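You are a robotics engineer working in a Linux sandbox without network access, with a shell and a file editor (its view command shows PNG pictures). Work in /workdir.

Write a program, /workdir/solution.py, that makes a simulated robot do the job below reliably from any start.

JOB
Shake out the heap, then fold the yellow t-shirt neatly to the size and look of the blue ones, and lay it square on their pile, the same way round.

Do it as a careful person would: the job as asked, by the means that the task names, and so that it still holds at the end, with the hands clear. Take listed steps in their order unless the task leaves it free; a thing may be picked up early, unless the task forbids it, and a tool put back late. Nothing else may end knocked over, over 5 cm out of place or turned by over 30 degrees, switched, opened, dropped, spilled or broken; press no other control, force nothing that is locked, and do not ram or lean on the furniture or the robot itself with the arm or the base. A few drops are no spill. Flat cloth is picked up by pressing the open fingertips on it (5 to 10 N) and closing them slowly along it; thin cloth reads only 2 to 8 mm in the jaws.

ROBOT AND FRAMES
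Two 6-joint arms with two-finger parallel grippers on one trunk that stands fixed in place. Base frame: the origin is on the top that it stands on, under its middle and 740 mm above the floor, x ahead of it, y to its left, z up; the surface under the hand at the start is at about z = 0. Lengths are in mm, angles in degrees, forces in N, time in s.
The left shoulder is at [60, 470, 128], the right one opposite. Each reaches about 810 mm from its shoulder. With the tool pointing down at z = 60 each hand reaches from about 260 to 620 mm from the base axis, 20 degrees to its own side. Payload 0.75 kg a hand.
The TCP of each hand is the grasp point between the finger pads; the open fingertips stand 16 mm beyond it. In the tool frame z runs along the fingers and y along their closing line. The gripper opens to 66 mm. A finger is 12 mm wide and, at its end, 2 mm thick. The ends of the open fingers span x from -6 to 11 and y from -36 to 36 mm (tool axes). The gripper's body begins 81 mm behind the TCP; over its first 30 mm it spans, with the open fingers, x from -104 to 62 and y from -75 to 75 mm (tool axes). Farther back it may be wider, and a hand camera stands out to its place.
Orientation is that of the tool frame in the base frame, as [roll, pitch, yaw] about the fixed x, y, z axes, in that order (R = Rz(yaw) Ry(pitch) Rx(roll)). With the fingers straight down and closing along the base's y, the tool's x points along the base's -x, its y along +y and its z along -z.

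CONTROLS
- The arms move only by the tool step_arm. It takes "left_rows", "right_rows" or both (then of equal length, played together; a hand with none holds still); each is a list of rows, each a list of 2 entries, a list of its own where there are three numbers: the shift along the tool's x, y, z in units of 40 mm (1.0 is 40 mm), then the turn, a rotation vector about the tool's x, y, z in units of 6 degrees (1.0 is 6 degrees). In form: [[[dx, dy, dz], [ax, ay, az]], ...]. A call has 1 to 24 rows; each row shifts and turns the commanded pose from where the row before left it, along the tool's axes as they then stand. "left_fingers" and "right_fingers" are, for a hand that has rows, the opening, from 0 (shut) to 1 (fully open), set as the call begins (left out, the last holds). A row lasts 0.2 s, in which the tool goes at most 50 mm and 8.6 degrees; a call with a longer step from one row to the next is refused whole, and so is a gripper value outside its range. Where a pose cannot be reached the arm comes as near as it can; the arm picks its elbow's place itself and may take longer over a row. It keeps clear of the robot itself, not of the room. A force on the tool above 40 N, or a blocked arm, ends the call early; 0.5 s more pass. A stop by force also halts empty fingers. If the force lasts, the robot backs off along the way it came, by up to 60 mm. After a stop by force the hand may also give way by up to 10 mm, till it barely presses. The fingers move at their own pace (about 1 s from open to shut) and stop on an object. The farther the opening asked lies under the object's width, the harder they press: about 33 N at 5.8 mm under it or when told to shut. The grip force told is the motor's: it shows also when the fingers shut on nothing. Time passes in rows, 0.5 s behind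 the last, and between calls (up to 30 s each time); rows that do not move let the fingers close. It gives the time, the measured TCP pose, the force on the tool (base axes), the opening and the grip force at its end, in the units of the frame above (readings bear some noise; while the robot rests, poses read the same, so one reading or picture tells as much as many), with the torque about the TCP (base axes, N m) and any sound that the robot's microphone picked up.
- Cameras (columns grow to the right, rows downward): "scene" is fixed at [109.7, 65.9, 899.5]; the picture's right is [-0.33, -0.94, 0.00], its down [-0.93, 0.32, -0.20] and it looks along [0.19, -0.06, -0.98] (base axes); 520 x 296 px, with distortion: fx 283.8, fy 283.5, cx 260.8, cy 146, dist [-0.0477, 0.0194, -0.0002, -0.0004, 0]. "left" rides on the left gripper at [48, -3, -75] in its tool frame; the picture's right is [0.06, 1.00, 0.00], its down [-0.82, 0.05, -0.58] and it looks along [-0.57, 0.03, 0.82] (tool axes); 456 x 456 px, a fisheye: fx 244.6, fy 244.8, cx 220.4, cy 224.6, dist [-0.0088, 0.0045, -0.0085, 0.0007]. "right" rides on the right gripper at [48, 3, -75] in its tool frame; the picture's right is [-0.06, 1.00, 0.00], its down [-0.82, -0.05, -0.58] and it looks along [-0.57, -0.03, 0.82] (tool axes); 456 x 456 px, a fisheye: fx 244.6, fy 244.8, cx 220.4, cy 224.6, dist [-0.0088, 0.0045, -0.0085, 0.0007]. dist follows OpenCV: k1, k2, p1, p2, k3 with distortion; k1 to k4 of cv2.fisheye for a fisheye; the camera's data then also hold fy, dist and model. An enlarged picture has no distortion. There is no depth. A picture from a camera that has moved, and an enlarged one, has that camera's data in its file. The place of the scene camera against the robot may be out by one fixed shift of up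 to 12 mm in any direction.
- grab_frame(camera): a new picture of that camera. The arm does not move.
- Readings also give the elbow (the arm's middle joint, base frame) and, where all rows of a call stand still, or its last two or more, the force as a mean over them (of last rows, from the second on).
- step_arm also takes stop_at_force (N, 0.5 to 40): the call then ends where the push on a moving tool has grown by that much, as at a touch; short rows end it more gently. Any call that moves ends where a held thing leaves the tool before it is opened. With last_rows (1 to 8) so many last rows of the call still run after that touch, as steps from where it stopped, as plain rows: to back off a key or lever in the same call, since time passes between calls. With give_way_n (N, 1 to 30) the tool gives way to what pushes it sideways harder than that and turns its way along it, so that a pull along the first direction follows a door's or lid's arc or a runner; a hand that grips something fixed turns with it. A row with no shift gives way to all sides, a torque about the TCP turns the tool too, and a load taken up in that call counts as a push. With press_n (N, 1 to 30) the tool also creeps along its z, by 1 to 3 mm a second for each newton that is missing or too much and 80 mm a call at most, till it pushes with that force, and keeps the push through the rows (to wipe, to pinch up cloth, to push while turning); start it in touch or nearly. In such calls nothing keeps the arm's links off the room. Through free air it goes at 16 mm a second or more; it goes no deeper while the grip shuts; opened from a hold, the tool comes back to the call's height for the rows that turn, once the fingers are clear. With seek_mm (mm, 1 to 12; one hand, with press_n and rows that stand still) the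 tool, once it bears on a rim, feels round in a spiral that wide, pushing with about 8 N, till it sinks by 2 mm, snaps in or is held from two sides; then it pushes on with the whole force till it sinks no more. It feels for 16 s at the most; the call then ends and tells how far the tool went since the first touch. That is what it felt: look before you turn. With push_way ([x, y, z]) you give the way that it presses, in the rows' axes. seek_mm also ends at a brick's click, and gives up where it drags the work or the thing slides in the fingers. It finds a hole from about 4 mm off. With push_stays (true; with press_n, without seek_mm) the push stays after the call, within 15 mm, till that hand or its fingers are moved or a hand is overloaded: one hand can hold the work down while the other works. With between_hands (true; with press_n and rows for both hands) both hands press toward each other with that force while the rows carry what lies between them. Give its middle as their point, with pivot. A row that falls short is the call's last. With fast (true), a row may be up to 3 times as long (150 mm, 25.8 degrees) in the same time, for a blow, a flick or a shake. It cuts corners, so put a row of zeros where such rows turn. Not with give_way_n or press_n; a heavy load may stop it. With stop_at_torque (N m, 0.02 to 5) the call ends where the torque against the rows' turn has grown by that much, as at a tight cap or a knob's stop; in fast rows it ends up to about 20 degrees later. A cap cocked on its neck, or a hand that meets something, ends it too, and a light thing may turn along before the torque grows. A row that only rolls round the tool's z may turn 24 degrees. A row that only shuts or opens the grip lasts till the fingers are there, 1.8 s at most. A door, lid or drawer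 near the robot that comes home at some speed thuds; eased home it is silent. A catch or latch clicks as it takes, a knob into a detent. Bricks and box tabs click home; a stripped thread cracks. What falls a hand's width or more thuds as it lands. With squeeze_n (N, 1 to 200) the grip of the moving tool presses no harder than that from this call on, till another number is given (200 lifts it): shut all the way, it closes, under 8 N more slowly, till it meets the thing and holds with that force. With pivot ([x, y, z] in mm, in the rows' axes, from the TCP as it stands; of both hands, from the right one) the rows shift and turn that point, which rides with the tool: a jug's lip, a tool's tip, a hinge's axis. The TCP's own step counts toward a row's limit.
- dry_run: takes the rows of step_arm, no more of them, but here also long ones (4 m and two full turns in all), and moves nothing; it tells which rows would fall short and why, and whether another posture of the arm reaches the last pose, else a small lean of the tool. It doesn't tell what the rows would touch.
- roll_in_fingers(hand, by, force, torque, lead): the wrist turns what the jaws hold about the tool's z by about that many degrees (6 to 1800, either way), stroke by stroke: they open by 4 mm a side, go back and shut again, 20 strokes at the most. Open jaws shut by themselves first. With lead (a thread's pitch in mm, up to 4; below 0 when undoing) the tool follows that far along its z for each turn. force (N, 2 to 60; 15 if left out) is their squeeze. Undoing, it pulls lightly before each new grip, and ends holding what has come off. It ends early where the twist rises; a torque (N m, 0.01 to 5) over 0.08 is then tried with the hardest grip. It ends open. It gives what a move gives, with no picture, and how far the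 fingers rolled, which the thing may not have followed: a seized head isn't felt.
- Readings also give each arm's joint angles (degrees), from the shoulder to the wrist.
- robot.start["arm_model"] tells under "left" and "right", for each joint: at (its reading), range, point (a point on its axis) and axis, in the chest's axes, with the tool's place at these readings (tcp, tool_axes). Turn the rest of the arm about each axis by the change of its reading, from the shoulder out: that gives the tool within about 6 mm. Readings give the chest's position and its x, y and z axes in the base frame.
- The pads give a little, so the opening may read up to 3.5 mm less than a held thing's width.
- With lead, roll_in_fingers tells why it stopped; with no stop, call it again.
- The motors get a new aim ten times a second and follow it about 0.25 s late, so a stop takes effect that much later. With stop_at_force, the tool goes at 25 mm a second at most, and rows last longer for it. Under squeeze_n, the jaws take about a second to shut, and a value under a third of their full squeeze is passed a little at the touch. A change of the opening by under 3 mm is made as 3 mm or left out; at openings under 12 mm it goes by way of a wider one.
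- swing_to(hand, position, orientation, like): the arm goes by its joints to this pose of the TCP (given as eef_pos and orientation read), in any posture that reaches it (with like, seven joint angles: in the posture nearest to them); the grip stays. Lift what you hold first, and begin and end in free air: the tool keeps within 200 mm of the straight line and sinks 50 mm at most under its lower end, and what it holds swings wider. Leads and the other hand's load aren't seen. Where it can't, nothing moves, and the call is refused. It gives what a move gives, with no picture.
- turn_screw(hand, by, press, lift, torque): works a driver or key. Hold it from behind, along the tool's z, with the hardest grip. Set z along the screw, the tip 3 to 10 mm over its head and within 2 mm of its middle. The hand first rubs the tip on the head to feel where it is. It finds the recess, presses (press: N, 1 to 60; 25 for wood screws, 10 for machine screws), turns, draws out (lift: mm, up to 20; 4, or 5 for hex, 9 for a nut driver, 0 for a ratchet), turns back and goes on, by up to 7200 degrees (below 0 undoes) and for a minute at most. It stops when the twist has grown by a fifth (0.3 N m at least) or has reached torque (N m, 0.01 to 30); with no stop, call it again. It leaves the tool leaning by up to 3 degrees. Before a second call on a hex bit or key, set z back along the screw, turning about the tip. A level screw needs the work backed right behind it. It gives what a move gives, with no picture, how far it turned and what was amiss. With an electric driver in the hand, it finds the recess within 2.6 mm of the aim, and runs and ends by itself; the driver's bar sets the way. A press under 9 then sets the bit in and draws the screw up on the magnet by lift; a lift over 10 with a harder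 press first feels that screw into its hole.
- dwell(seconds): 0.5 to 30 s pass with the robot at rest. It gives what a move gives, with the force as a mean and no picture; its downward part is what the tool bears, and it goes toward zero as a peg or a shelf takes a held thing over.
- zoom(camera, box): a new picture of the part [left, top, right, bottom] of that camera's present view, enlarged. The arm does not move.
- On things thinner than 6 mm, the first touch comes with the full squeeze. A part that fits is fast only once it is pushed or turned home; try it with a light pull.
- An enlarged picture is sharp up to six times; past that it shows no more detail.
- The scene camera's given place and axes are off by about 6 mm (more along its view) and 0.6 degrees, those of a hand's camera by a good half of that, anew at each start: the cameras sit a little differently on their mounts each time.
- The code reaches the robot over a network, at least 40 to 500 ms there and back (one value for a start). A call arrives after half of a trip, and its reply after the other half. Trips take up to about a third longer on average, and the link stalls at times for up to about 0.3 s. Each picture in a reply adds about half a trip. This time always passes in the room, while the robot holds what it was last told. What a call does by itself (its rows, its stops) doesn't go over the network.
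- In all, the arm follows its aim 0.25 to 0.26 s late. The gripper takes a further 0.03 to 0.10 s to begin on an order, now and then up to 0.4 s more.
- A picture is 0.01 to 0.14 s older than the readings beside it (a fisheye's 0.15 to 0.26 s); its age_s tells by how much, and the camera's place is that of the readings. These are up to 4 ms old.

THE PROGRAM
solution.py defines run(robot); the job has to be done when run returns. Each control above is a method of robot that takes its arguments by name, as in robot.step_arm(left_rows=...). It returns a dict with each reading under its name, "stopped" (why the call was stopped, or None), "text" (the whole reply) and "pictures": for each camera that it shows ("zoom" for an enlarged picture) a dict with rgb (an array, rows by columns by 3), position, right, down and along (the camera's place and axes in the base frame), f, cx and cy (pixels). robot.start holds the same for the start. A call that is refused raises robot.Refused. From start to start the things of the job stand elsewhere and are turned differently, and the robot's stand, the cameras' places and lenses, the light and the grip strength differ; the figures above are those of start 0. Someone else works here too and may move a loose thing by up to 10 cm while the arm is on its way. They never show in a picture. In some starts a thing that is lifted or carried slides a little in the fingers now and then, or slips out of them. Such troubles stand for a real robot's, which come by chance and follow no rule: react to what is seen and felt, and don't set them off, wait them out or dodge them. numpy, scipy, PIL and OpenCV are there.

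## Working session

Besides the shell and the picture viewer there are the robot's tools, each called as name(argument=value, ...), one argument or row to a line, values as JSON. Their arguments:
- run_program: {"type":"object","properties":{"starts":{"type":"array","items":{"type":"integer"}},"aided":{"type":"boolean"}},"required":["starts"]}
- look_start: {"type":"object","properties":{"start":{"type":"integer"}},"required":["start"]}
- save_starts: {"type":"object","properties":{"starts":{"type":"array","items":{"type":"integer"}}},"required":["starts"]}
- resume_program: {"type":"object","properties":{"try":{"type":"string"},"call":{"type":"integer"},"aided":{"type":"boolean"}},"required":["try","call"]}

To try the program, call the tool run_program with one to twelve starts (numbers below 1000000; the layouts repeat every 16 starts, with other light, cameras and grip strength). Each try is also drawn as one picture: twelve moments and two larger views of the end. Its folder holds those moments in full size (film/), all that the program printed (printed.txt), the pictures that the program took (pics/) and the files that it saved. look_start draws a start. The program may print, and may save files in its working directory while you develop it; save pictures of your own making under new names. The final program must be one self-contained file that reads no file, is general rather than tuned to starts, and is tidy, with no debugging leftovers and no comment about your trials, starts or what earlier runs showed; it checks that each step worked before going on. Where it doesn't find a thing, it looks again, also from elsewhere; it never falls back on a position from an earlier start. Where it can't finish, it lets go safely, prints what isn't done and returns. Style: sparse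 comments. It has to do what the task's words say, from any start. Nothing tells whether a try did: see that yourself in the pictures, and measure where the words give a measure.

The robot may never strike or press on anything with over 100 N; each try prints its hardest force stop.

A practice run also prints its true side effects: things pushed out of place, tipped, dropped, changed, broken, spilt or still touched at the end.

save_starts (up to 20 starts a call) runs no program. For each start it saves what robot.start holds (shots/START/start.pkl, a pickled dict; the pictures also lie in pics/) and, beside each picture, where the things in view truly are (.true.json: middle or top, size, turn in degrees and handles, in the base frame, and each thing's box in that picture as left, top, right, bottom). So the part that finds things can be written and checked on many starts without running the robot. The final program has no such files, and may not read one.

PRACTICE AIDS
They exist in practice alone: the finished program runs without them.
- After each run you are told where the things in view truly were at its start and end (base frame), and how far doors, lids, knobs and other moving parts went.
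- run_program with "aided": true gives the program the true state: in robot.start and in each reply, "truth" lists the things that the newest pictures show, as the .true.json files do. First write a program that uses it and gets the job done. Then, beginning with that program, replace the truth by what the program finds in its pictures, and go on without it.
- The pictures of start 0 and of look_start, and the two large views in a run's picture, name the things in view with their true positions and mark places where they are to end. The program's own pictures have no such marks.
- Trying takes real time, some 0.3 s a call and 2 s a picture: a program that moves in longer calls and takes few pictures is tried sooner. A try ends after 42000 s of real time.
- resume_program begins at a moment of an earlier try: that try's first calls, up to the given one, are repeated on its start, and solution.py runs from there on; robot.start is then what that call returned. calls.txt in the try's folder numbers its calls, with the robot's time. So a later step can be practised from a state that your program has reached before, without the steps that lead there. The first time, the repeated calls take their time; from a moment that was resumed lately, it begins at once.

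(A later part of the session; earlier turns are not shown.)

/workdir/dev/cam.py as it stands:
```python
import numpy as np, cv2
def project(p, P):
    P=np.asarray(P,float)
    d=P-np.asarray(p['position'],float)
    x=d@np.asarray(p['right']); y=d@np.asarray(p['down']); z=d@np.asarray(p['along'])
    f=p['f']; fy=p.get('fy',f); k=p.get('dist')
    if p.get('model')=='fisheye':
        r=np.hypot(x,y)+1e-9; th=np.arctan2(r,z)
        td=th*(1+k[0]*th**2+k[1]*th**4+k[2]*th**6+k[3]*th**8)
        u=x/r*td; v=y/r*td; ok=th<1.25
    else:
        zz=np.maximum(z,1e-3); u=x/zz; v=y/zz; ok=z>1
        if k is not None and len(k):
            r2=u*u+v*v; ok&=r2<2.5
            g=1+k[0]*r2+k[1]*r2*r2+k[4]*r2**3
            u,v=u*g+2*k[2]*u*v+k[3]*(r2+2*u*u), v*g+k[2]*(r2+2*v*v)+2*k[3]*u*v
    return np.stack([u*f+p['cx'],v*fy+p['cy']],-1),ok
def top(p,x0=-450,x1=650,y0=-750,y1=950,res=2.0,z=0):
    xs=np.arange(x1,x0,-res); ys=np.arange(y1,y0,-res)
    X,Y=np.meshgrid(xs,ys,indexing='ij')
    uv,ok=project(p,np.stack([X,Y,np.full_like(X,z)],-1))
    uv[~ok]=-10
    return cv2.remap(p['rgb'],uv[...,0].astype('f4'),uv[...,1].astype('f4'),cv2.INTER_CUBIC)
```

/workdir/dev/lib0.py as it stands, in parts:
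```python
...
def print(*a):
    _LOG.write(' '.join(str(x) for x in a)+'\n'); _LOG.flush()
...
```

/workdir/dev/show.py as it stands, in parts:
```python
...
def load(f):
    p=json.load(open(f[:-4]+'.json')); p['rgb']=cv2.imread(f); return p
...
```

```bash
cd /workdir; cut -c1-700 $(ls -d runs/* | tail -1)/log.txt | head -c 22000
```

```text
[1 t=2.4 real=1.6] parked: L [260. 468. 200.] cmd-err [ 0. -2. -0.] F[ 4. -0.  2.] w66.1 g0.1 R [ 261. -470.  228.] cmd-err [ 1.  0. -2.] F[4. 0. 3.] w66.1 g0.0
left hand would fall short: row 1, 2 (row 1: the arm is stretched; short by 314.0 mm and 0.0 degrees; no clear posture reaches the last pose from here) {'stopped': None, 'left hand would fall short': 'row 1, 2 (row 1: the arm is stretched; short by 314.0 mm and 0.0 degrees; no clear posture reaches the last pose from here)'}
every row is in reach {'stopped': None, 'every row is in reach': ''}
left (40, 170) 
    0: every row is in reach 
    60: every row is in reach 
    -60: every row is in reach 
    120: left hand would fall short: row 1, 2 (row 1: joint 6 at its end (1 is at the shoulder); short by 121.0 mm and 47.0 degrees; another posture of the arm 
    -120: every row is in reach
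left (20, 140) 
    0: every row is in reach 
    60: every row is in reach 
    -60: every row is in reach 
    120: left hand would fall short: row 1, 2 (row 1: joint 6 at its end (1 is at the shoulder); short by 137.0 mm and 47.0 degrees; another posture of the arm 
    -120: every row is in reach
left (40, 110) 
    0: every row is in reach 
    60: every row is in reach 
    -60: every row is in reach 
    120: left hand would fall short: row 1, 2 (row 1: joint 6 at its end (1 is at the shoulder); short by 142.0 mm and 49.0 degrees; another posture of the arm 
    -120: every row is in reach
left (70, 90) 
    0: every row is in reach 
    60: left hand would fall short: row 2 (row 2: the arm would meet the robot's body; short by 49.0 mm and 0.0 degrees; no clear posture reaches the last pos 
    -60: every row is in reach 
    120: left hand would fall short: row 1, 2 (row 1: joint 6 at its end (1 is at the shoulder); short by 142.0 mm and 50.0 degrees; another posture of the arm 
    -120: every row is in reach
left (90, 50) 
    0: left hand would fall short: row 2 (row 2: the arm would meet the robot's body; short by 8.0 mm and 0.0 degrees; no clear posture reaches the last pose 
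    60: left hand would fall short: row 2 (row 2: the arm would meet the robot's body; short by 54.0 mm and 0.0 degrees; no clear posture reaches the last pos 
    -60: every row is in reach 
    120: left hand would fall short: row 1, 2 (row 1: joint 6 at its end (1 is at the shoulder); short by 152.0 mm and 52.0 degrees; another posture of the arm 
    -120: every row is in reach
left (110, 0) 
    0: every row is in reach 
    60: every row is in reach 
    -60: every row is in reach 
    120: left hand would fall short: row 1, 2 (row 1: joint 6 at its end (1 is at the shoulder); short by 168.0 mm and 53.0 degrees; another posture of the arm 
    -120: every row is in reach
left (130, -60) 
    0: every row is in reach 
    60: every row is in reach 
    -60: every row is in reach 
    120: left hand would fall short: row 1, 2 (row 1: joint 6 at its end (1 is at the shoulder); short by 188.0 mm and 54.0 degrees; another posture of the arm 
    -120: every row is in reach
left (160, -100) 
    0: left hand would fall short: row 1 (row 1: the arm is stretched; short by 19.0 mm and 3.0 degrees; another posture of the arm reaches the last pose) 
    60: left hand would fall short: row 1 (row 1: the arm is stretched; short by 20.0 mm and 5.0 degrees; another posture of the arm reaches the last pose) 
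    -60: left hand would fall short: row 1 (row 1: the arm is stretched; short by 19.0 mm and 1.0 degrees; another posture of the arm reaches the last pose) 
    120: left hand would fall short: row 1, 2 (row 1: joint 6 at its end (1 is at the shoulder); short by 199.0 mm and 55.0 degrees; another posture of the arm 
    -120: left hand would fall short: row 1 (row 1: the arm is stretched; short by 19.0 mm and 1.0 degrees; another posture of the arm reaches the last pose)
unreachable left [ 60. 300.  16.]
unreachable left [ 60. 300.  16.]
unreachable left [ 60. 300.  16.]
unreachable left [ 60. 300.  16.]
unreachable left [ 60. 300.  16.]
left (60, 300) 
    0: left hand would fall short: row 1, 2 (row 1: the arm would meet the robot's body; short by 125.0 mm and 56.0 degrees; no clear posture reaches the las 
    60: left hand would fall short: row 1, 2 (row 1: joint 5 at its end (1 is at the shoulder); short by 151.0 mm and 90.0 degrees; no clear posture reaches t 
    -60: left hand would fall short: row 1, 2 (row 1: the arm would meet the robot's body; short by 105.0 mm and 37.0 degrees; no clear posture reaches the las 
    120: left hand would fall short: row 1, 2 (row 1: the arm would meet the robot's body; short by 86.0 mm and 51.0 degrees; no clear posture reaches the last 
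    -120: left hand would fall short: row 1, 2 (row 1: the arm would meet the robot's body; short by 104.0 mm and 36.0 degrees; no clear posture reaches the las
unreachable left [140. 350.  16.]
unreachable left [140. 350.  16.]
unreachable left [140. 350.  16.]
unreachable left [140. 350.  16.]
unreachable left [140. 350.  16.]
left (140, 350) 
    0: left hand would fall short: row 1, 2 (row 1: the arm would meet the robot's body; short by 76.0 mm and 44.0 degrees; no clear posture reaches the last 
    60: left hand would fall short: row 1, 2 (row 1: the arm can't take that pose from this posture; short by 92.0 mm and 70.0 degrees; no clear posture reach 
    -60: left hand would fall short: row 1, 2 (row 1: the arm would meet the robot's body; short by 67.0 mm and 35.0 degrees; no clear posture reaches the last 
    120: left hand would fall short: row 1, 2 (row 1: the arm would meet the robot's body; short by 89.0 mm and 89.0 degrees; no clear posture reaches the last 
    -120: left hand would fall short: row 1, 2 (row 1: the arm would meet the robot's body; short by 58.0 mm and 35.0 degrees; no clear posture reaches the last
unreachable left [220. 470.  16.]
unreachable left [220. 470.  16.]
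unreachable left [220. 470.  16.]
unreachable left [220. 470.  16.]
unreachable left [220. 470.  16.]
left (220, 470) 
    0: left hand would fall short: row 1, 2 (row 1: the arm would meet the robot's body; short by 20.0 mm and 29.0 degrees; no clear posture reaches the last 
    60: left hand would fall short: row 1, 2 (row 1: the arm would meet the robot's body; short by 21.0 mm and 34.0 degrees; no clear posture reaches the last 
    -60: left hand would fall short: row 1, 2 (row 1: the arm would meet the robot's body; short by 21.0 mm and 33.0 degrees; no clear posture reaches the last 
    120: left hand would fall short: row 1, 2 (row 1: the arm would meet the robot's body; short by 21.0 mm and 44.0 degrees; no clear posture reaches the last 
    -120: left hand would fall short: row 1, 2 (row 1: the arm would meet the robot's body; short by 18.0 mm and 40.0 degrees; no clear posture reaches the last
left (0, 200) 
    0: every row is in reach 
    60: every row is in reach 
    -60: every row is in reach 
    120: left hand would fall short: row 1, 2 (row 1: joint 6 at its end (1 is at the shoulder); short by 123.0 mm and 45.0 degrees; another posture of the arm 
    -120: every row is in reach
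right (110, -130) 
    0: every row is in reach 
    60: every row is in reach 
    -60: every row is in reach 
    120: every row is in reach 
    -120: right hand would fall short: row 1, 2 (row 1: joint 6 at its end (1 is at the shoulder); short by 120.0 mm and 50.0 degrees; another posture of the ar
right (60, -130) 
    0: every row is in reach 
    60: every row is in reach 
    -60: every row is in reach 
    120: every row is in reach 
    -120: right hand would fall short: row 1, 2 (row 1: joint 6 at its end (1 is at the shoulder); short by 131.0 mm and 49.0 degrees; another posture of the ar
right (90, -60) 
    0: every row is in reach 
    60: every row is in reach 
    -60: right hand would fall short: row 2 (row 2: the arm would meet the robot's body; short by 50.0 mm and 0.0 degrees; no clear posture reaches the last po 
    120: every row is in reach 
    -120: right hand would fall short: row 1, 2 (row 1: joint 6 at its end (1 is at the shoulder); short by 150.0 mm and 51.0 degrees; another posture of the ar
right (120, 0) 
    0: every row is in reach 
    60: every row is in reach 
    -60: every row is in reach 
    120: every row is in reach 
    -120: right hand would fall short: row 1, 2 (row 1: joint 6 at its end (1 is at the shoulder); short by 167.0 mm and 53.0 degrees; another posture of the ar
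right (150, 80) 
    0: every row is in reach 
    60: every row is in reach 
    -60: every row is in reach 
    120: every row is in reach 
    -120: right hand would fall short: row 1, 2 (row 1: joint 6 at its end (1 is at the shoulder); short by 193.0 mm and 54.0 degrees; another posture of the ar
unreachable right [ 180. -400.   16.]
unreachable right [ 180. -400.   16.]
unreachable right [ 180. -400.   16.]
unreachable right [ 180. -400.   16.]
unreachable right [ 180. -400.   16.]
right (180, -400) 
    0: right hand would fall short: row 1, 2 (row 1: the arm would meet the robot's body; short by 52.0 mm and 36.0 degrees; no clear posture reaches the las 
    60: right hand would fall short: row 1, 2 (row 1: the arm would meet the robot's body; short by 46.0 mm and 33.0 degrees; no clear posture reaches the las 
    -60: right hand would fall short: row 1, 2 (row 1: the arm would meet the robot's body; short by 54.0 mm and 49.0 degrees; no clear posture reaches the las 
    120: right hand would fall short: row 1, 2 (row 1: the arm would meet the robot's body; short by 40.0 mm and 36.0 degrees; no clear posture reaches the las 
    -120: right hand would fall short: row 1, 2 (row 1: the arm would meet the robot's body; short by 49.0 mm and 58.0 degrees; no clear posture reaches the las
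right (170, -300) 
    0: every row is in reach 
    60: every row is in reach 
    -60: every row is in reach 
    120: every row is in reach 
    -120: every row is in reach
time_s: 22.6
left_eef_pos: [598.1, 424.7, 198.6]
left_orientation: [-179.5, -0.5, 180.0]
left_force: [-6.8, 1.1, -0.8]
left_torque: [0.03, -0.08, -0.02]
left_grip_width: 66.1
left_grip_force: 0.0
left_joint angles: [4.6, 49.8, 0.0, 16.2, 0.6, 114.5, 4.9]
left_elbow: [327.0, 448.0, 276.2]
left hand out of reach, approached as far as the arm can: row 9 (row 9: the arm is stretched; short by 9.0 mm and 0.0 degrees)
right_eef_pos: [353.2, -471.2, 226.1]
right_orientation: [179.0, -0.3, 179.8]
right_force: [-4.4, -0.1, -4.0]
right_torque: [-0.03, 0.05, 0.0]
right_grip_width: 66.1
right_grip_force: 0.3
right_joint angles: [-0.9, -12.2, 0.0, 103.8, 1.0, 88.8, -0.8]
right_elbow: [54.9, -469.9, 434.0]
left joints allow a turn about the tool's z of: [180.0, -170.0]
right joints allow a turn about the tool's z of: [170.0, -170.0]
chest position: [-0.1, 0.1, 128.0]
chest axes: [[1.0, 0.0, 0.0], [0.0, 1.0, 0.0], [0.0, 0.0, 1.0]]
[2 t=22.6 real=2.1] short: L [598. 425. 199.] cmd-err [-162.   25.   -1.] F[-7.  1. -1.] w66.1 g0.0 R [ 353. -471.  226.] cmd-err [-47.  -1.  -4.] F[-4. -0. -4.] w66.1 g0.3
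time_s: 23.7
left_eef_pos: [598.2, 424.6, 199.1]
left_orientation: [-179.5, -0.4, 180.0]
left_force: [-6.1, 0.8, -0.7]
left_mean force: [-5.48, 1.05, -0.86]
left_torque: [0.05, -0.08, -0.06]
left_grip_width: 66.1
left_grip_force: 0.1
left_joint angles: [4.6, 50.0, 0.0, 15.7, 0.6, 114.7, 4.9]
left_elbow: [326.9, 447.9, 275.1]
right_eef_pos: [353.7, -471.2, 226.2]
right_orientation: [179.0, -0.3, 179.8]
right_force: [-4.3, 0.1, -2.6]
right_mean force: [-4.99, 0.07, -3.48]
right_torque: [-0.03, 0.01, -0.04]
right_grip_width: 66.1
right_grip_force: 0.1
right_joint angles: [-0.9, -12.2, 0.0, 103.7, 1.0, 88.8, -0.8]
right_elbow: [54.9, -469.9, 434.0]
left joints allow a turn about the tool's z of: [180.0, -170.0]
right joints allow a turn about the tool's z of: [170.0, -170.0]
chest position: [-0.1, 0.1, 128.0]
chest axes: [[1.0, 0.0, 0.0], [0.0, 1.0, 0.0], [0.0, 0.0, 1.0]]
[3 t=23.7 real=1.0] still: L [598. 425. 199.] cmd-err [-162.   25.   -1.] F[-6.  1. -1.] w66.1 g0.1 R [ 354. -471.  226.] cmd-err [-46.  -1.  -4.] F[-4.  0. -3.] w66.1 g0.1
[4 t=25.8 real=1.5] back 200: L [400. 422. 198.] cmd-err [-160.   22.   -2.] F[ 6. -0.  1.] w66.1 g0.0 R [ 354. -471.  226.] cmd-err [-46.  -1.  -4.] F[-5.  0. -4.] w66.1 g0.0
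[5 t=27.9 real=1.6] low: L [331. 300.  39.] cmd-err [1. 0. 4.] F[ 2. -0.  2.] w40.0 g0.0 R [ 354. -471.  226.] cmd-err [0. 0. 0.] F[-5. -0. -3.] w66.1 g0.1
time_s: 30.0
left_eef_pos: [331.1, 300.4, 21.5]
left_orientation: [179.9, 1.0, 179.9]
left_force: [1.0, -0.4, 3.2]
left_mean force: [0.99, -0.08, 2.44]
left_torque: [0.02, 0.08, -0.07]
left_grip_width: 40.0
left_grip_force: 0.1
left_joint angles: [32.4, 6.4, 0.0, 125.1, -0.8, 47.9, 32.8]
left_elbow: [138.0, 419.9, 420.0]
right_eef_pos: [354.1, -471.0, 226.3]
right_orientation: [179.0, -0.3, 179.8]
right_force: [-4.6, -0.1, -2.1]
right_mean force: [-5.19, 0.09, -3.12]
right_torque: [-0.02, -0.02, -0.01]
right_grip_width: 66.1
right_grip_force: 0.0
right_joint angles: [-0.9, -12.2, 0.0, 103.7, 1.0, 88.8, -0.8]
right_elbow: [54.9, -469.9, 434.0]
left joints allow a turn about the tool's z of: [200.0, -140.0]
chest position: [-0.1, 0.1, 128.0]
chest axes: [[1.0, 0.0, 0.0], [0.0, 1.0, 0.0], [0.0, 0.0, 1.0]]
[6 t=30.0 real=1.8] press: L [331. 300.  22.] cmd-err [0. 0. 0.] F[ 1. -0.  3.] w40.0 g0.1 R [ 354. -471.  226.] cmd-err [0. 0. 0.] F[-5. -0. -2.] w66.1 g0.0
[7 t=31.1 real=0.7] still: L [331. 300.  21.] cmd-err [ 0.  0. -0.] F[ 1. -0.  3.] w40.0 g0.1 R [ 354. -471.  226.] cmd-err [0. 0. 0.] F[-5. -0. -3.] w66.1 g0.0
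[8 t=32.6 real=1.1] shut plain: L [331. 300.  20.] cmd-err [-0. -0. -1.] F[1. 0. 1.] w0.0 g26.0 R [ 354. -471.  226.] cmd-err [0. 0. 0.] F[-5.  1. -4.] w66.1 g0.1
[9 t=33.7 real=0.9] up 60: L [327. 303.  72.] cmd-err [ -4.   2. -10.] F[-0.  1. -3.] w40.0 g0.0 R [ 354. -471.  226.] cmd-err [0. 0. 0.] F[-5.  0. -3.] w66.1 g0.1
[10 t=34.8 real=1.0] down 45: L [331. 300.  36.] cmd-err [-0. -0. -0.] F[1. 0. 3.] w40.0 g0.0 R [ 354. -471.  226.] cmd-err [0. 0. 0.] F[-5. -1. -3.] w66.1 g0.0
time_s: 36.5
left_eef_pos: [331.1, 300.3, 23.4]
left_orientation: [180.0, 1.0, 179.9]
left_force: [1.0, -0.3, 1.9]
left_mean force: [0.9, -0.51, 2.49]
left_still pressing with: 6
left_torque: [0.05, 0.09, -0.01]
left_grip_width: 40.0
left_grip_force: 0.2
left_joint angles: [32.4, 6.0, 0.0, 125.0, -0.7, 48.2, 32.7]
left_elbow: [137.0, 421.0, 419.8]
right_eef_pos: [354.1, -471.0, 226.3]
right_orientation: [179.0, -0.2, 179.8]
right_force: [-5.0, 1.3, -3.6]
right_mean force: [-4.99, 0.02, -3.11]
right_torque: [-0.02, 0.01, 0.03]
right_grip_width: 66.1
right_grip_force: 0.2
right_joint angles: [-0.9, -12.2, 0.0, 103.7, 1.0, 88.8, -0.8]
right_elbow: [54.9, -469.9, 434.0]
left joints allow a turn about the tool's z of: [200.0, -140.0]
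chest position: [-0.1, 0.1, 128.0]
chest axes: [[1.0, 0.0, 0.0], [0.0, 1.0, 0.0], [0.0, 0.0, 1.0]]
[11 t=36.5 real=1.2] press stays: L [331. 300.  23.] cmd-err [0. 0. 0.] F[ 1. -0.  2.] w40.0 g0.2 R [ 354. -471.  226.] cmd-err [0. 0. 0.] F[-5.  1. -4.] w66.1 g0.2
time_s: 37.9
left_eef_pos: [330.9, 300.3, 19.5]
left_orientation: [179.9, 1.0, 179.8]
left_force: [1.0, 0.1, 2.5]
left_torque: [0.0, 0.13, -0.03]
left_grip_width: 0.0
left_grip_force: 26.2
left_joint angles: [32.4, 6.5, 0.0, 125.3, -0.8, 47.4, 32.7]
left_elbow: [139.0, 420.0, 419.1]
right_eef_pos: [354.1, -471.0, 226.3]
right_orientation: [179.0, -0.2, 179.8]
right_force: [-3.5, 0.7, -3.6]
right_torque: [-0.03, 0.0, -0.02]
right_grip_width: 66.1
right_grip_force: 0.1
right_joint angles: [-0.9, -12.2, 0.0, 103.7, 1.0, 88.8, -0.8]
right_elbow: [54.9, -469.9, 434.0]
left joints allow a turn about the tool's z of: [200.0, -140.0]
chest position: [-0.1, 0.1, 128.0]
chest axes: [[1.0, 0.0, 0.0], [0.0, 1.0, 0.0], [0.0, 0.0, 1.0]]
[12 t=37.9 real=1.1] shut 1 row press: L [331. 300.  20.] cmd-err [0. 0. 0.] F[1. 0. 2.] w0.0 g26.2 R [ 354. -471.  226.] cmd-err [0. 0. 0.] F[-4.  1. -4.] w66.1 g0.1
[13 t=39.0 real=0.8] up 60: L [326. 303.  70.] cmd-err [-5.  3. -9.] F[ 0. -0. -4.] w40.0 g0.1 R [ 354. -471.  226.] cmd-err [0. 0. 0.] F[-5.  0. -4.] w66.1 g0.0
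  stopped: stopped in row 6 (left hand): the force on the tool changed by as much as was asked; the commanded pose now lies on the row's line, as far along as the tool got
time_s: 42.7
left_eef_pos: [328.8, 300.7, 16.2]
left_orientation: [179.9, -0.3, -179.7]
left_force: [-1.9, 1.3, -0.5]
left_torque: [0.01, -0.09, 0.0]
left_grip_width: 40.0
left_grip_force: 0.1
left_joint angles: [32.1, 7.3, 0.0, 125.1, 0.2, 48.0, 32.2]
left_elbow: [141.9, 418.0, 418.0]
right_eef_pos: [354.1, -470.9, 226.3]
right_orientation: [178.9, -0.2, 179.8]
right_force: [1.5, -0.3, 0.3]
right_torque: [-0.09, 0.05, 0.0]
right_grip_width: 66.1
right_grip_force: 0.1
right_joint angles: [-0.9, -12.2, 0.0, 103.7, 1.1, 88.8, -0.8]
right_elbow: [54.9, -469.9, 434.0]
left joints allow a turn about the tool's z of: [200.0, -140.0]
chest position: [-0.1, 0.1, 128.0]
chest axes: [[1.0, 0.0, 0.0], [0.0, 1.0, 0.0], [0.0, 0.0, 1.0]]
stopped in row 6 (left hand): the force on the tool changed by as much as was asked; the commanded pose now lies on the row's line, as far along as the tool got
[14 t=42.7 real=2.8] stop at force: L [329. 301.  16.] cmd-err [0. 0. 0.] F[-2.  1. -0.] w40.0 g0.1 R [ 354. -471.  226.] cmd-err [0. 0. 0.] F[ 2. -0.  0.] w66.1 g0.1
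[15 t=43.8 real=0.9] up 60: L [326. 302.  70.] cmd-err [-3.  2. -6.] F[-0.  0. -3.] w40.0 g0.1 R [ 354. -471.  226.] cmd-err [0. 0. 0.] F[ 1. -0.  2.] w66.1 g0.0
[{'name': 'folded blue t-shirt', 'centre': [310.0, -349.0, 31.0], 'size': [189.0, 229.0, 21.0], 'yaw': 93.0, 'tilt': 0, 'foot_top_z': [21.0, 42.0]}, {'name': 'folded blue t-shirt', 'centre': [298.0, -355.0, 10.0], 'size': [189.0, 229.0, 21.0], 'yaw': 91.0, 'tilt': 0, 'foot_top_z': [-2.0, 22.0]}]
[16 t=45.7 real=1.4] pile: R [ 309. -351.  255.] cmd-err [-1. -2. -5.] F[ 0. -1. -3.] w40.0 g0.0
[18 t=47.7 real=1.1] pile: R [ 311. -350.  164.] cmd-err [ 1. -1.  4.] F[1. 1. 3.] w40.0 g0.0
[20 t=49.5 real=1.1] pile: R [ 312. -349.   93.] cmd-err [ 2. -0.  3.] F[-0.  1.  2.] w40.0 g0.1
[22 t=51.6 real=1.3] pile: R [ 418. -349.  160.] cmd-err [-2.  0. -0.] F[-6. -1. -2.] w40.0 g0.1
[24 t=53.4 real=1.0] pile: R [ 423. -347.   94.] cmd-err [3. 2. 4.] F[1. 0. 2.] w40.0 g0.1
```

```bash
cd /workdir; cat > tmp/a.py <<'EOF'
import sys,pickle; sys.path.insert(0,'dev')
from cam import *
D=pickle.load(open('runs/012_start0/pile.pkl','rb'))
ims=[];ts=[]
for r,p,t in D:
    ims.append(cv2.resize(p['rgb'][...,::-1],(380,380)))
    im=top(p,130,510,-540,-160,1.,42)[...,::-1].copy()
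    a=np.radians(93); u=np.array([np.cos(a),np.sin(a)]); v=np.array([-u[1],u[0]])
    C=np.array([[310,-349]+su*94.5*u+sv*114.5*v for su,sv in((1,1),(1,-1),(-1,-1),(-1,1))])
    cv2.polylines(im,[np.c_[-160-C[:,1],510-C[:,0]].astype(int)],True,(0,0,255),1)
    ts.append(im); print(p['position'],p.get('age_s'))
cv2.imwrite('tmp/m.png',np.vstack([np.hstack(ims),np.hstack(ts)]))
EOF
python3 tmp/a.py
```

```text
[ 262.1 -347.4  331.1] 0.163
[ 262.3 -347.2  239.1] 0.175
[ 263.3 -347.   168.4] 0.167
[ 370.4 -345.5  235.2] 0.159
[ 374.1 -344.3  169. ] 0.184
```

View /workdir/tmp/m.png

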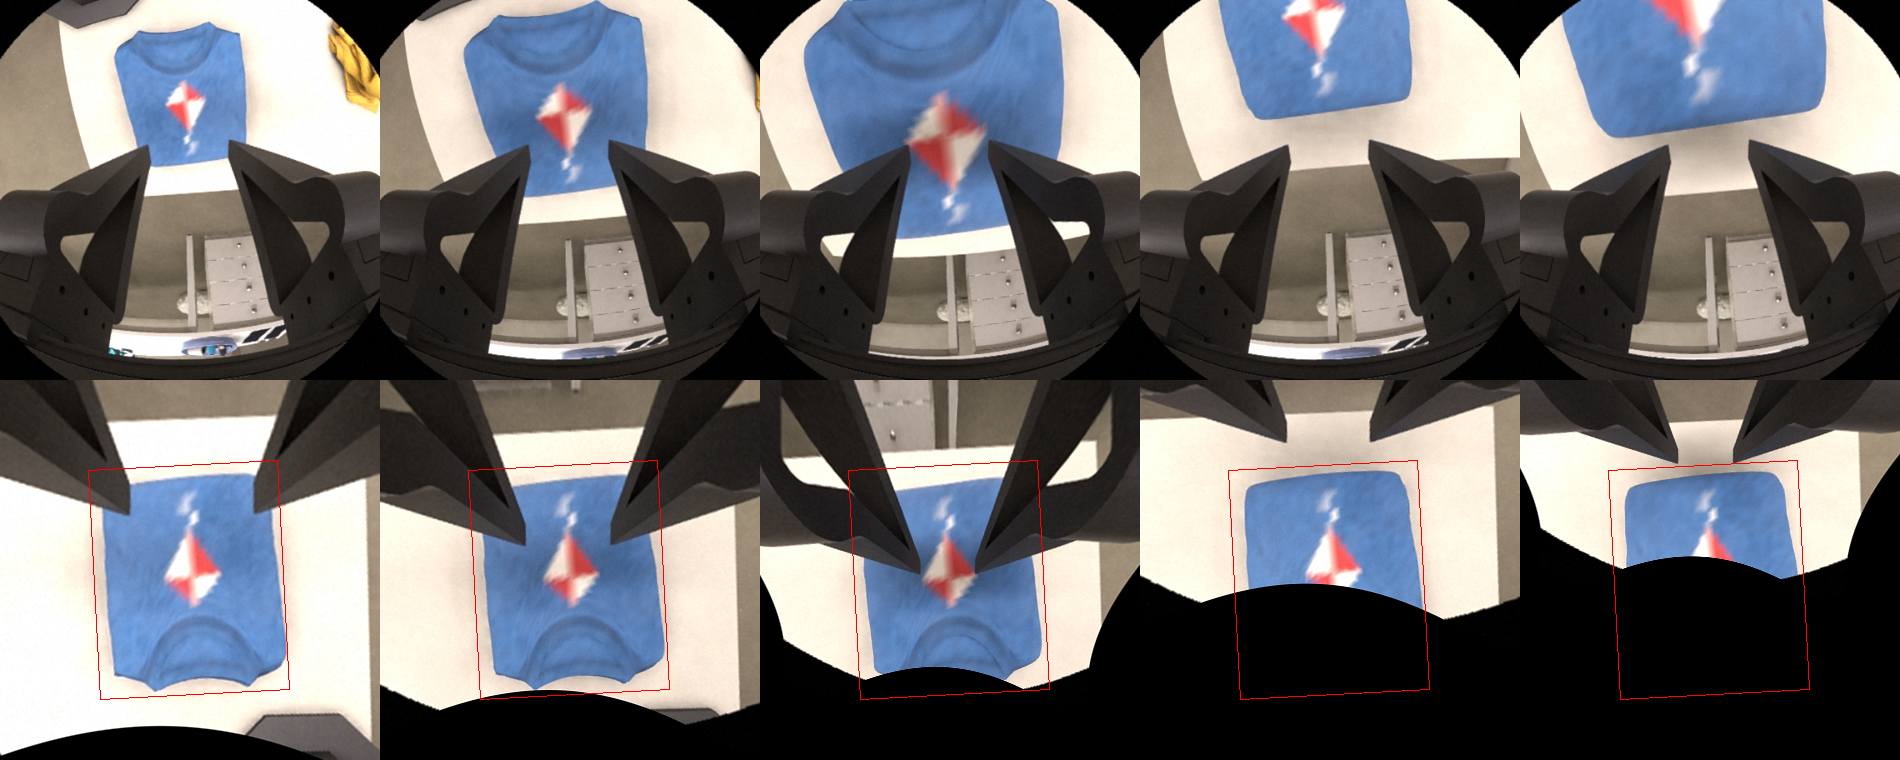

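```bash
cd /workdir; cat > tmp/a.py <<'EOF'
import sys,pickle,glob,json; sys.path.insert(0,'dev')
from cam import *
ims=[]
for s in list(range(32))+[34,37,43,49]:
    st=pickle.load(open(f'shots/{s}/start.pkl','rb')); p=st['pictures']['scene']
    T=json.load(open(f'shots/{s}/pics/000_scene.true.json'))['things']
    y=[t for t in T if 'yellow' in t['name']][0]; c=y['centre']
    def col(x,y,z,r=20,pp=p):
        im=top(pp,x-r,x+r,y-r,y+r,4,z); return np.median(cv2.cvtColor(im,cv2.COLOR_RGB2HSV).reshape(-1,3),0).astype(int)
    b=[t for t in T if 'blue' in t['name']]
    print(s,'shirt',col(c[0],c[1],60),'table',col(120,200,0),col(400,0,0),'blue',col(b[0]['centre'][0]-40,b[0]['centre'][1]+40,42) if b else None, 'lefthand shirt',col(c[0],c[1],50,20,st['pictures']['left']), 'table',col(250,230,0,20,st['pictures']['left']))
    ims.append(cv2.resize(p['rgb'][...,::-1],(312,178),interpolation=cv2.INTER_AREA))
cv2.imwrite('tmp/m.png',np.vstack([np.hstack(ims[i:i+6]) for i in range(0,36,6)]))
EOF
python3 tmp/a.py
```

```text
0 shirt [ 19 174 220] table [ 15  34 232] [ 15  38 218] blue [108 124 162] lefthand shirt [ 19 175 249] table [ 18  27 255]
1 shirt [ 19 183 184] table [0 0 0] [ 13  49 183] blue [109 119 127] lefthand shirt [ 20 181 253] table [ 19  42 255]
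2 shirt [ 20 175 182] table [ 19  31 199] [ 19  33 178] blue [107 132 144] lefthand shirt [ 20 176 250] table [ 24  27 255]
3 shirt [ 22 162 254] table [ 22  23 254] [ 18  33 234] blue [107 121 179] lefthand shirt [ 22 158 253] table [ 23  19 255]
4 shirt [ 20 168 238] table [ 14  27 232] [ 13  32 201] blue [108 127 167] lefthand shirt [ 20 172 195] table [ 11  19 217]
5 shirt [ 21 170 221] table [ 20  26 203] [ 19  28 157] blue [20 26 80] lefthand shirt [ 20 173 224] table [ 16  24 226]
6 shirt [ 23 164 253] table [ 21  20 250] [ 19  27 195] blue [108 133 173] lefthand shirt [ 21 165 215] table [ 23  21 198]
7 shirt [ 20 169 224] table [ 17  17 221] [ 17  19 222] blue [108 133 183] lefthand shirt [ 20 171 232] table [ 16  22 232]
8 shirt [ 19 175 124] table [ 10  21 196] [ 12  25 183] blue [108 132 166] lefthand shirt [ 19 177 172] table [ 10  29 203]
9 shirt [ 22 164 237] table [ 29  20 232] [ 27  23 228] blue [107 126 196] lefthand shirt [ 20 180 255] table [ 17  54 244]
10 shirt [ 20 175 243] table [ 16  41 232] [ 15  45 209] blue [107 115 172] lefthand shirt [ 20 179 134] table [ 19  23 220]
11 shirt [ 22 160 246] table [0 0 0] [ 24  10 229] blue [107 136 192] lefthand shirt [ 21 165 240] table [ 16  14 241]
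12 shirt [ 21 172 166] table [ 23  13 177] [ 23  13 174] blue [108 140 156] lefthand shirt [ 21 171 185] table [ 21  10 175]
13 shirt [ 20 172 218] table [ 18  21 224] [ 17  23 222] blue [107 134 171] lefthand shirt [ 21 172 218] table [ 21  16 224]
14 shirt [ 22 151 254] table [ 17  19 255] [ 13  30 239] blue [108  50 157] lefthand shirt [ 21 164 235] table [ 18  16 232]
15 shirt [ 21 173 249] table [ 22  30 243] [ 20  36 216] blue [107 125 172] lefthand shirt [ 20 175 235] table [ 18  37 236]
16 shirt [ 20 175 220] table [ 15  34 217] [ 14  37 203] blue [108 127 156] lefthand shirt [ 20 175 196] table [ 14  26 200]
17 shirt [ 18 175 190] table [ 13  33 235] [ 17  86 201] blue [109 128 156] lefthand shirt [ 20 174 235] table [ 17  30 226]
18 shirt [ 18 177 173] table [ 12  31 203] [ 13  37 214] blue [109 129 165] lefthand shirt [ 18 184 177] table [ 13  41 195]
19 shirt [ 20 165 254] table [ 13  45 254] [ 13  47 222] blue [108 120 168] lefthand shirt [ 22 163 253] table [ 10   8 245]
20 shirt [ 22 156 228] table [ 96   7 217] [ 60   3 166] blue [108 146 176] lefthand shirt [ 21 165 198] table [ 19   8 202]
21 shirt [ 20 166 246] table [ 17  24 233] [ 17  25 215] blue [108 133 172] lefthand shirt [ 19 177 193] table [ 10  27 215]
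22 shirt [ 20 172 250] table [ 11  27 246] [ 11  30 218] blue [109 127 168] lefthand shirt [ 19 171 244] table [ 13  35 227]
23 shirt [ 20 172 207] table [ 19  23 207] [ 17  26 203] blue [108 131 160] lefthand shirt [ 20 175 228] table [ 18  29 226]
24 shirt [ 21 174 206] table [ 22  31 204] [ 21  32 206] blue [107 128 151] lefthand shirt [ 20 181 191] table [ 19  38 209]
25 shirt [ 21 164 241] table [ 16  11 244] [ 16  14 233] blue [108 137 183] lefthand shirt [ 20 162 245] table [ 10  23 228]
26 shirt [ 20 176 198] table [ 18  34 199] [ 17  38 147] blue [108 130 143] lefthand shirt [ 19 184 174] table [ 17  41 218]
27 shirt [ 21 172 183] table [ 24  20 188] [ 24  21 170] blue [107 140 138] lefthand shirt [ 20 181 198] table [ 19  38 210]
28 shirt [ 19 179 251] table [ 15  46 244] [ 14  48 229] blue [108 114 170] lefthand shirt [ 19 180 225] table [ 14  38 220]
29 shirt [ 19 177 225] table [0 0 0] [ 14  37 233] blue [108 123 181] lefthand shirt [ 21 171 196] table [ 23  11 199]
30 shirt [ 21 170 229] table [ 20  24 222] [ 20  27 191] blue [107 135 158] lefthand shirt [ 20 171 150] table [ 26  21 254]
31 shirt [ 21 168 219] table [ 13  11 213] [ 13  11 184] blue [108 142 168] lefthand shirt [ 20 170 243] table [ 17  27 202]
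34 shirt [ 20 174 197] table [ 18  25 197] [ 18  27 204] blue [107 130 169] lefthand shirt [ 21 174 214] table [ 20  25 219]
37 shirt [ 20 175 219] table [ 18  45 208] [ 17  49 172] blue [107 121 140] lefthand shirt [ 20 183 212] table [ 19  44 225]
43 shirt [ 20 177 208] table [ 19  35 206] [ 19  38 188] blue [107 123 147] lefthand shirt [ 20 184 182] table [ 18  44 190]
49 shirt [ 20 176 219] table [ 18  33 211] [ 18  36 201] blue [107 124 147] lefthand shirt [ 18 186 230] table [ 13  57 228]
```

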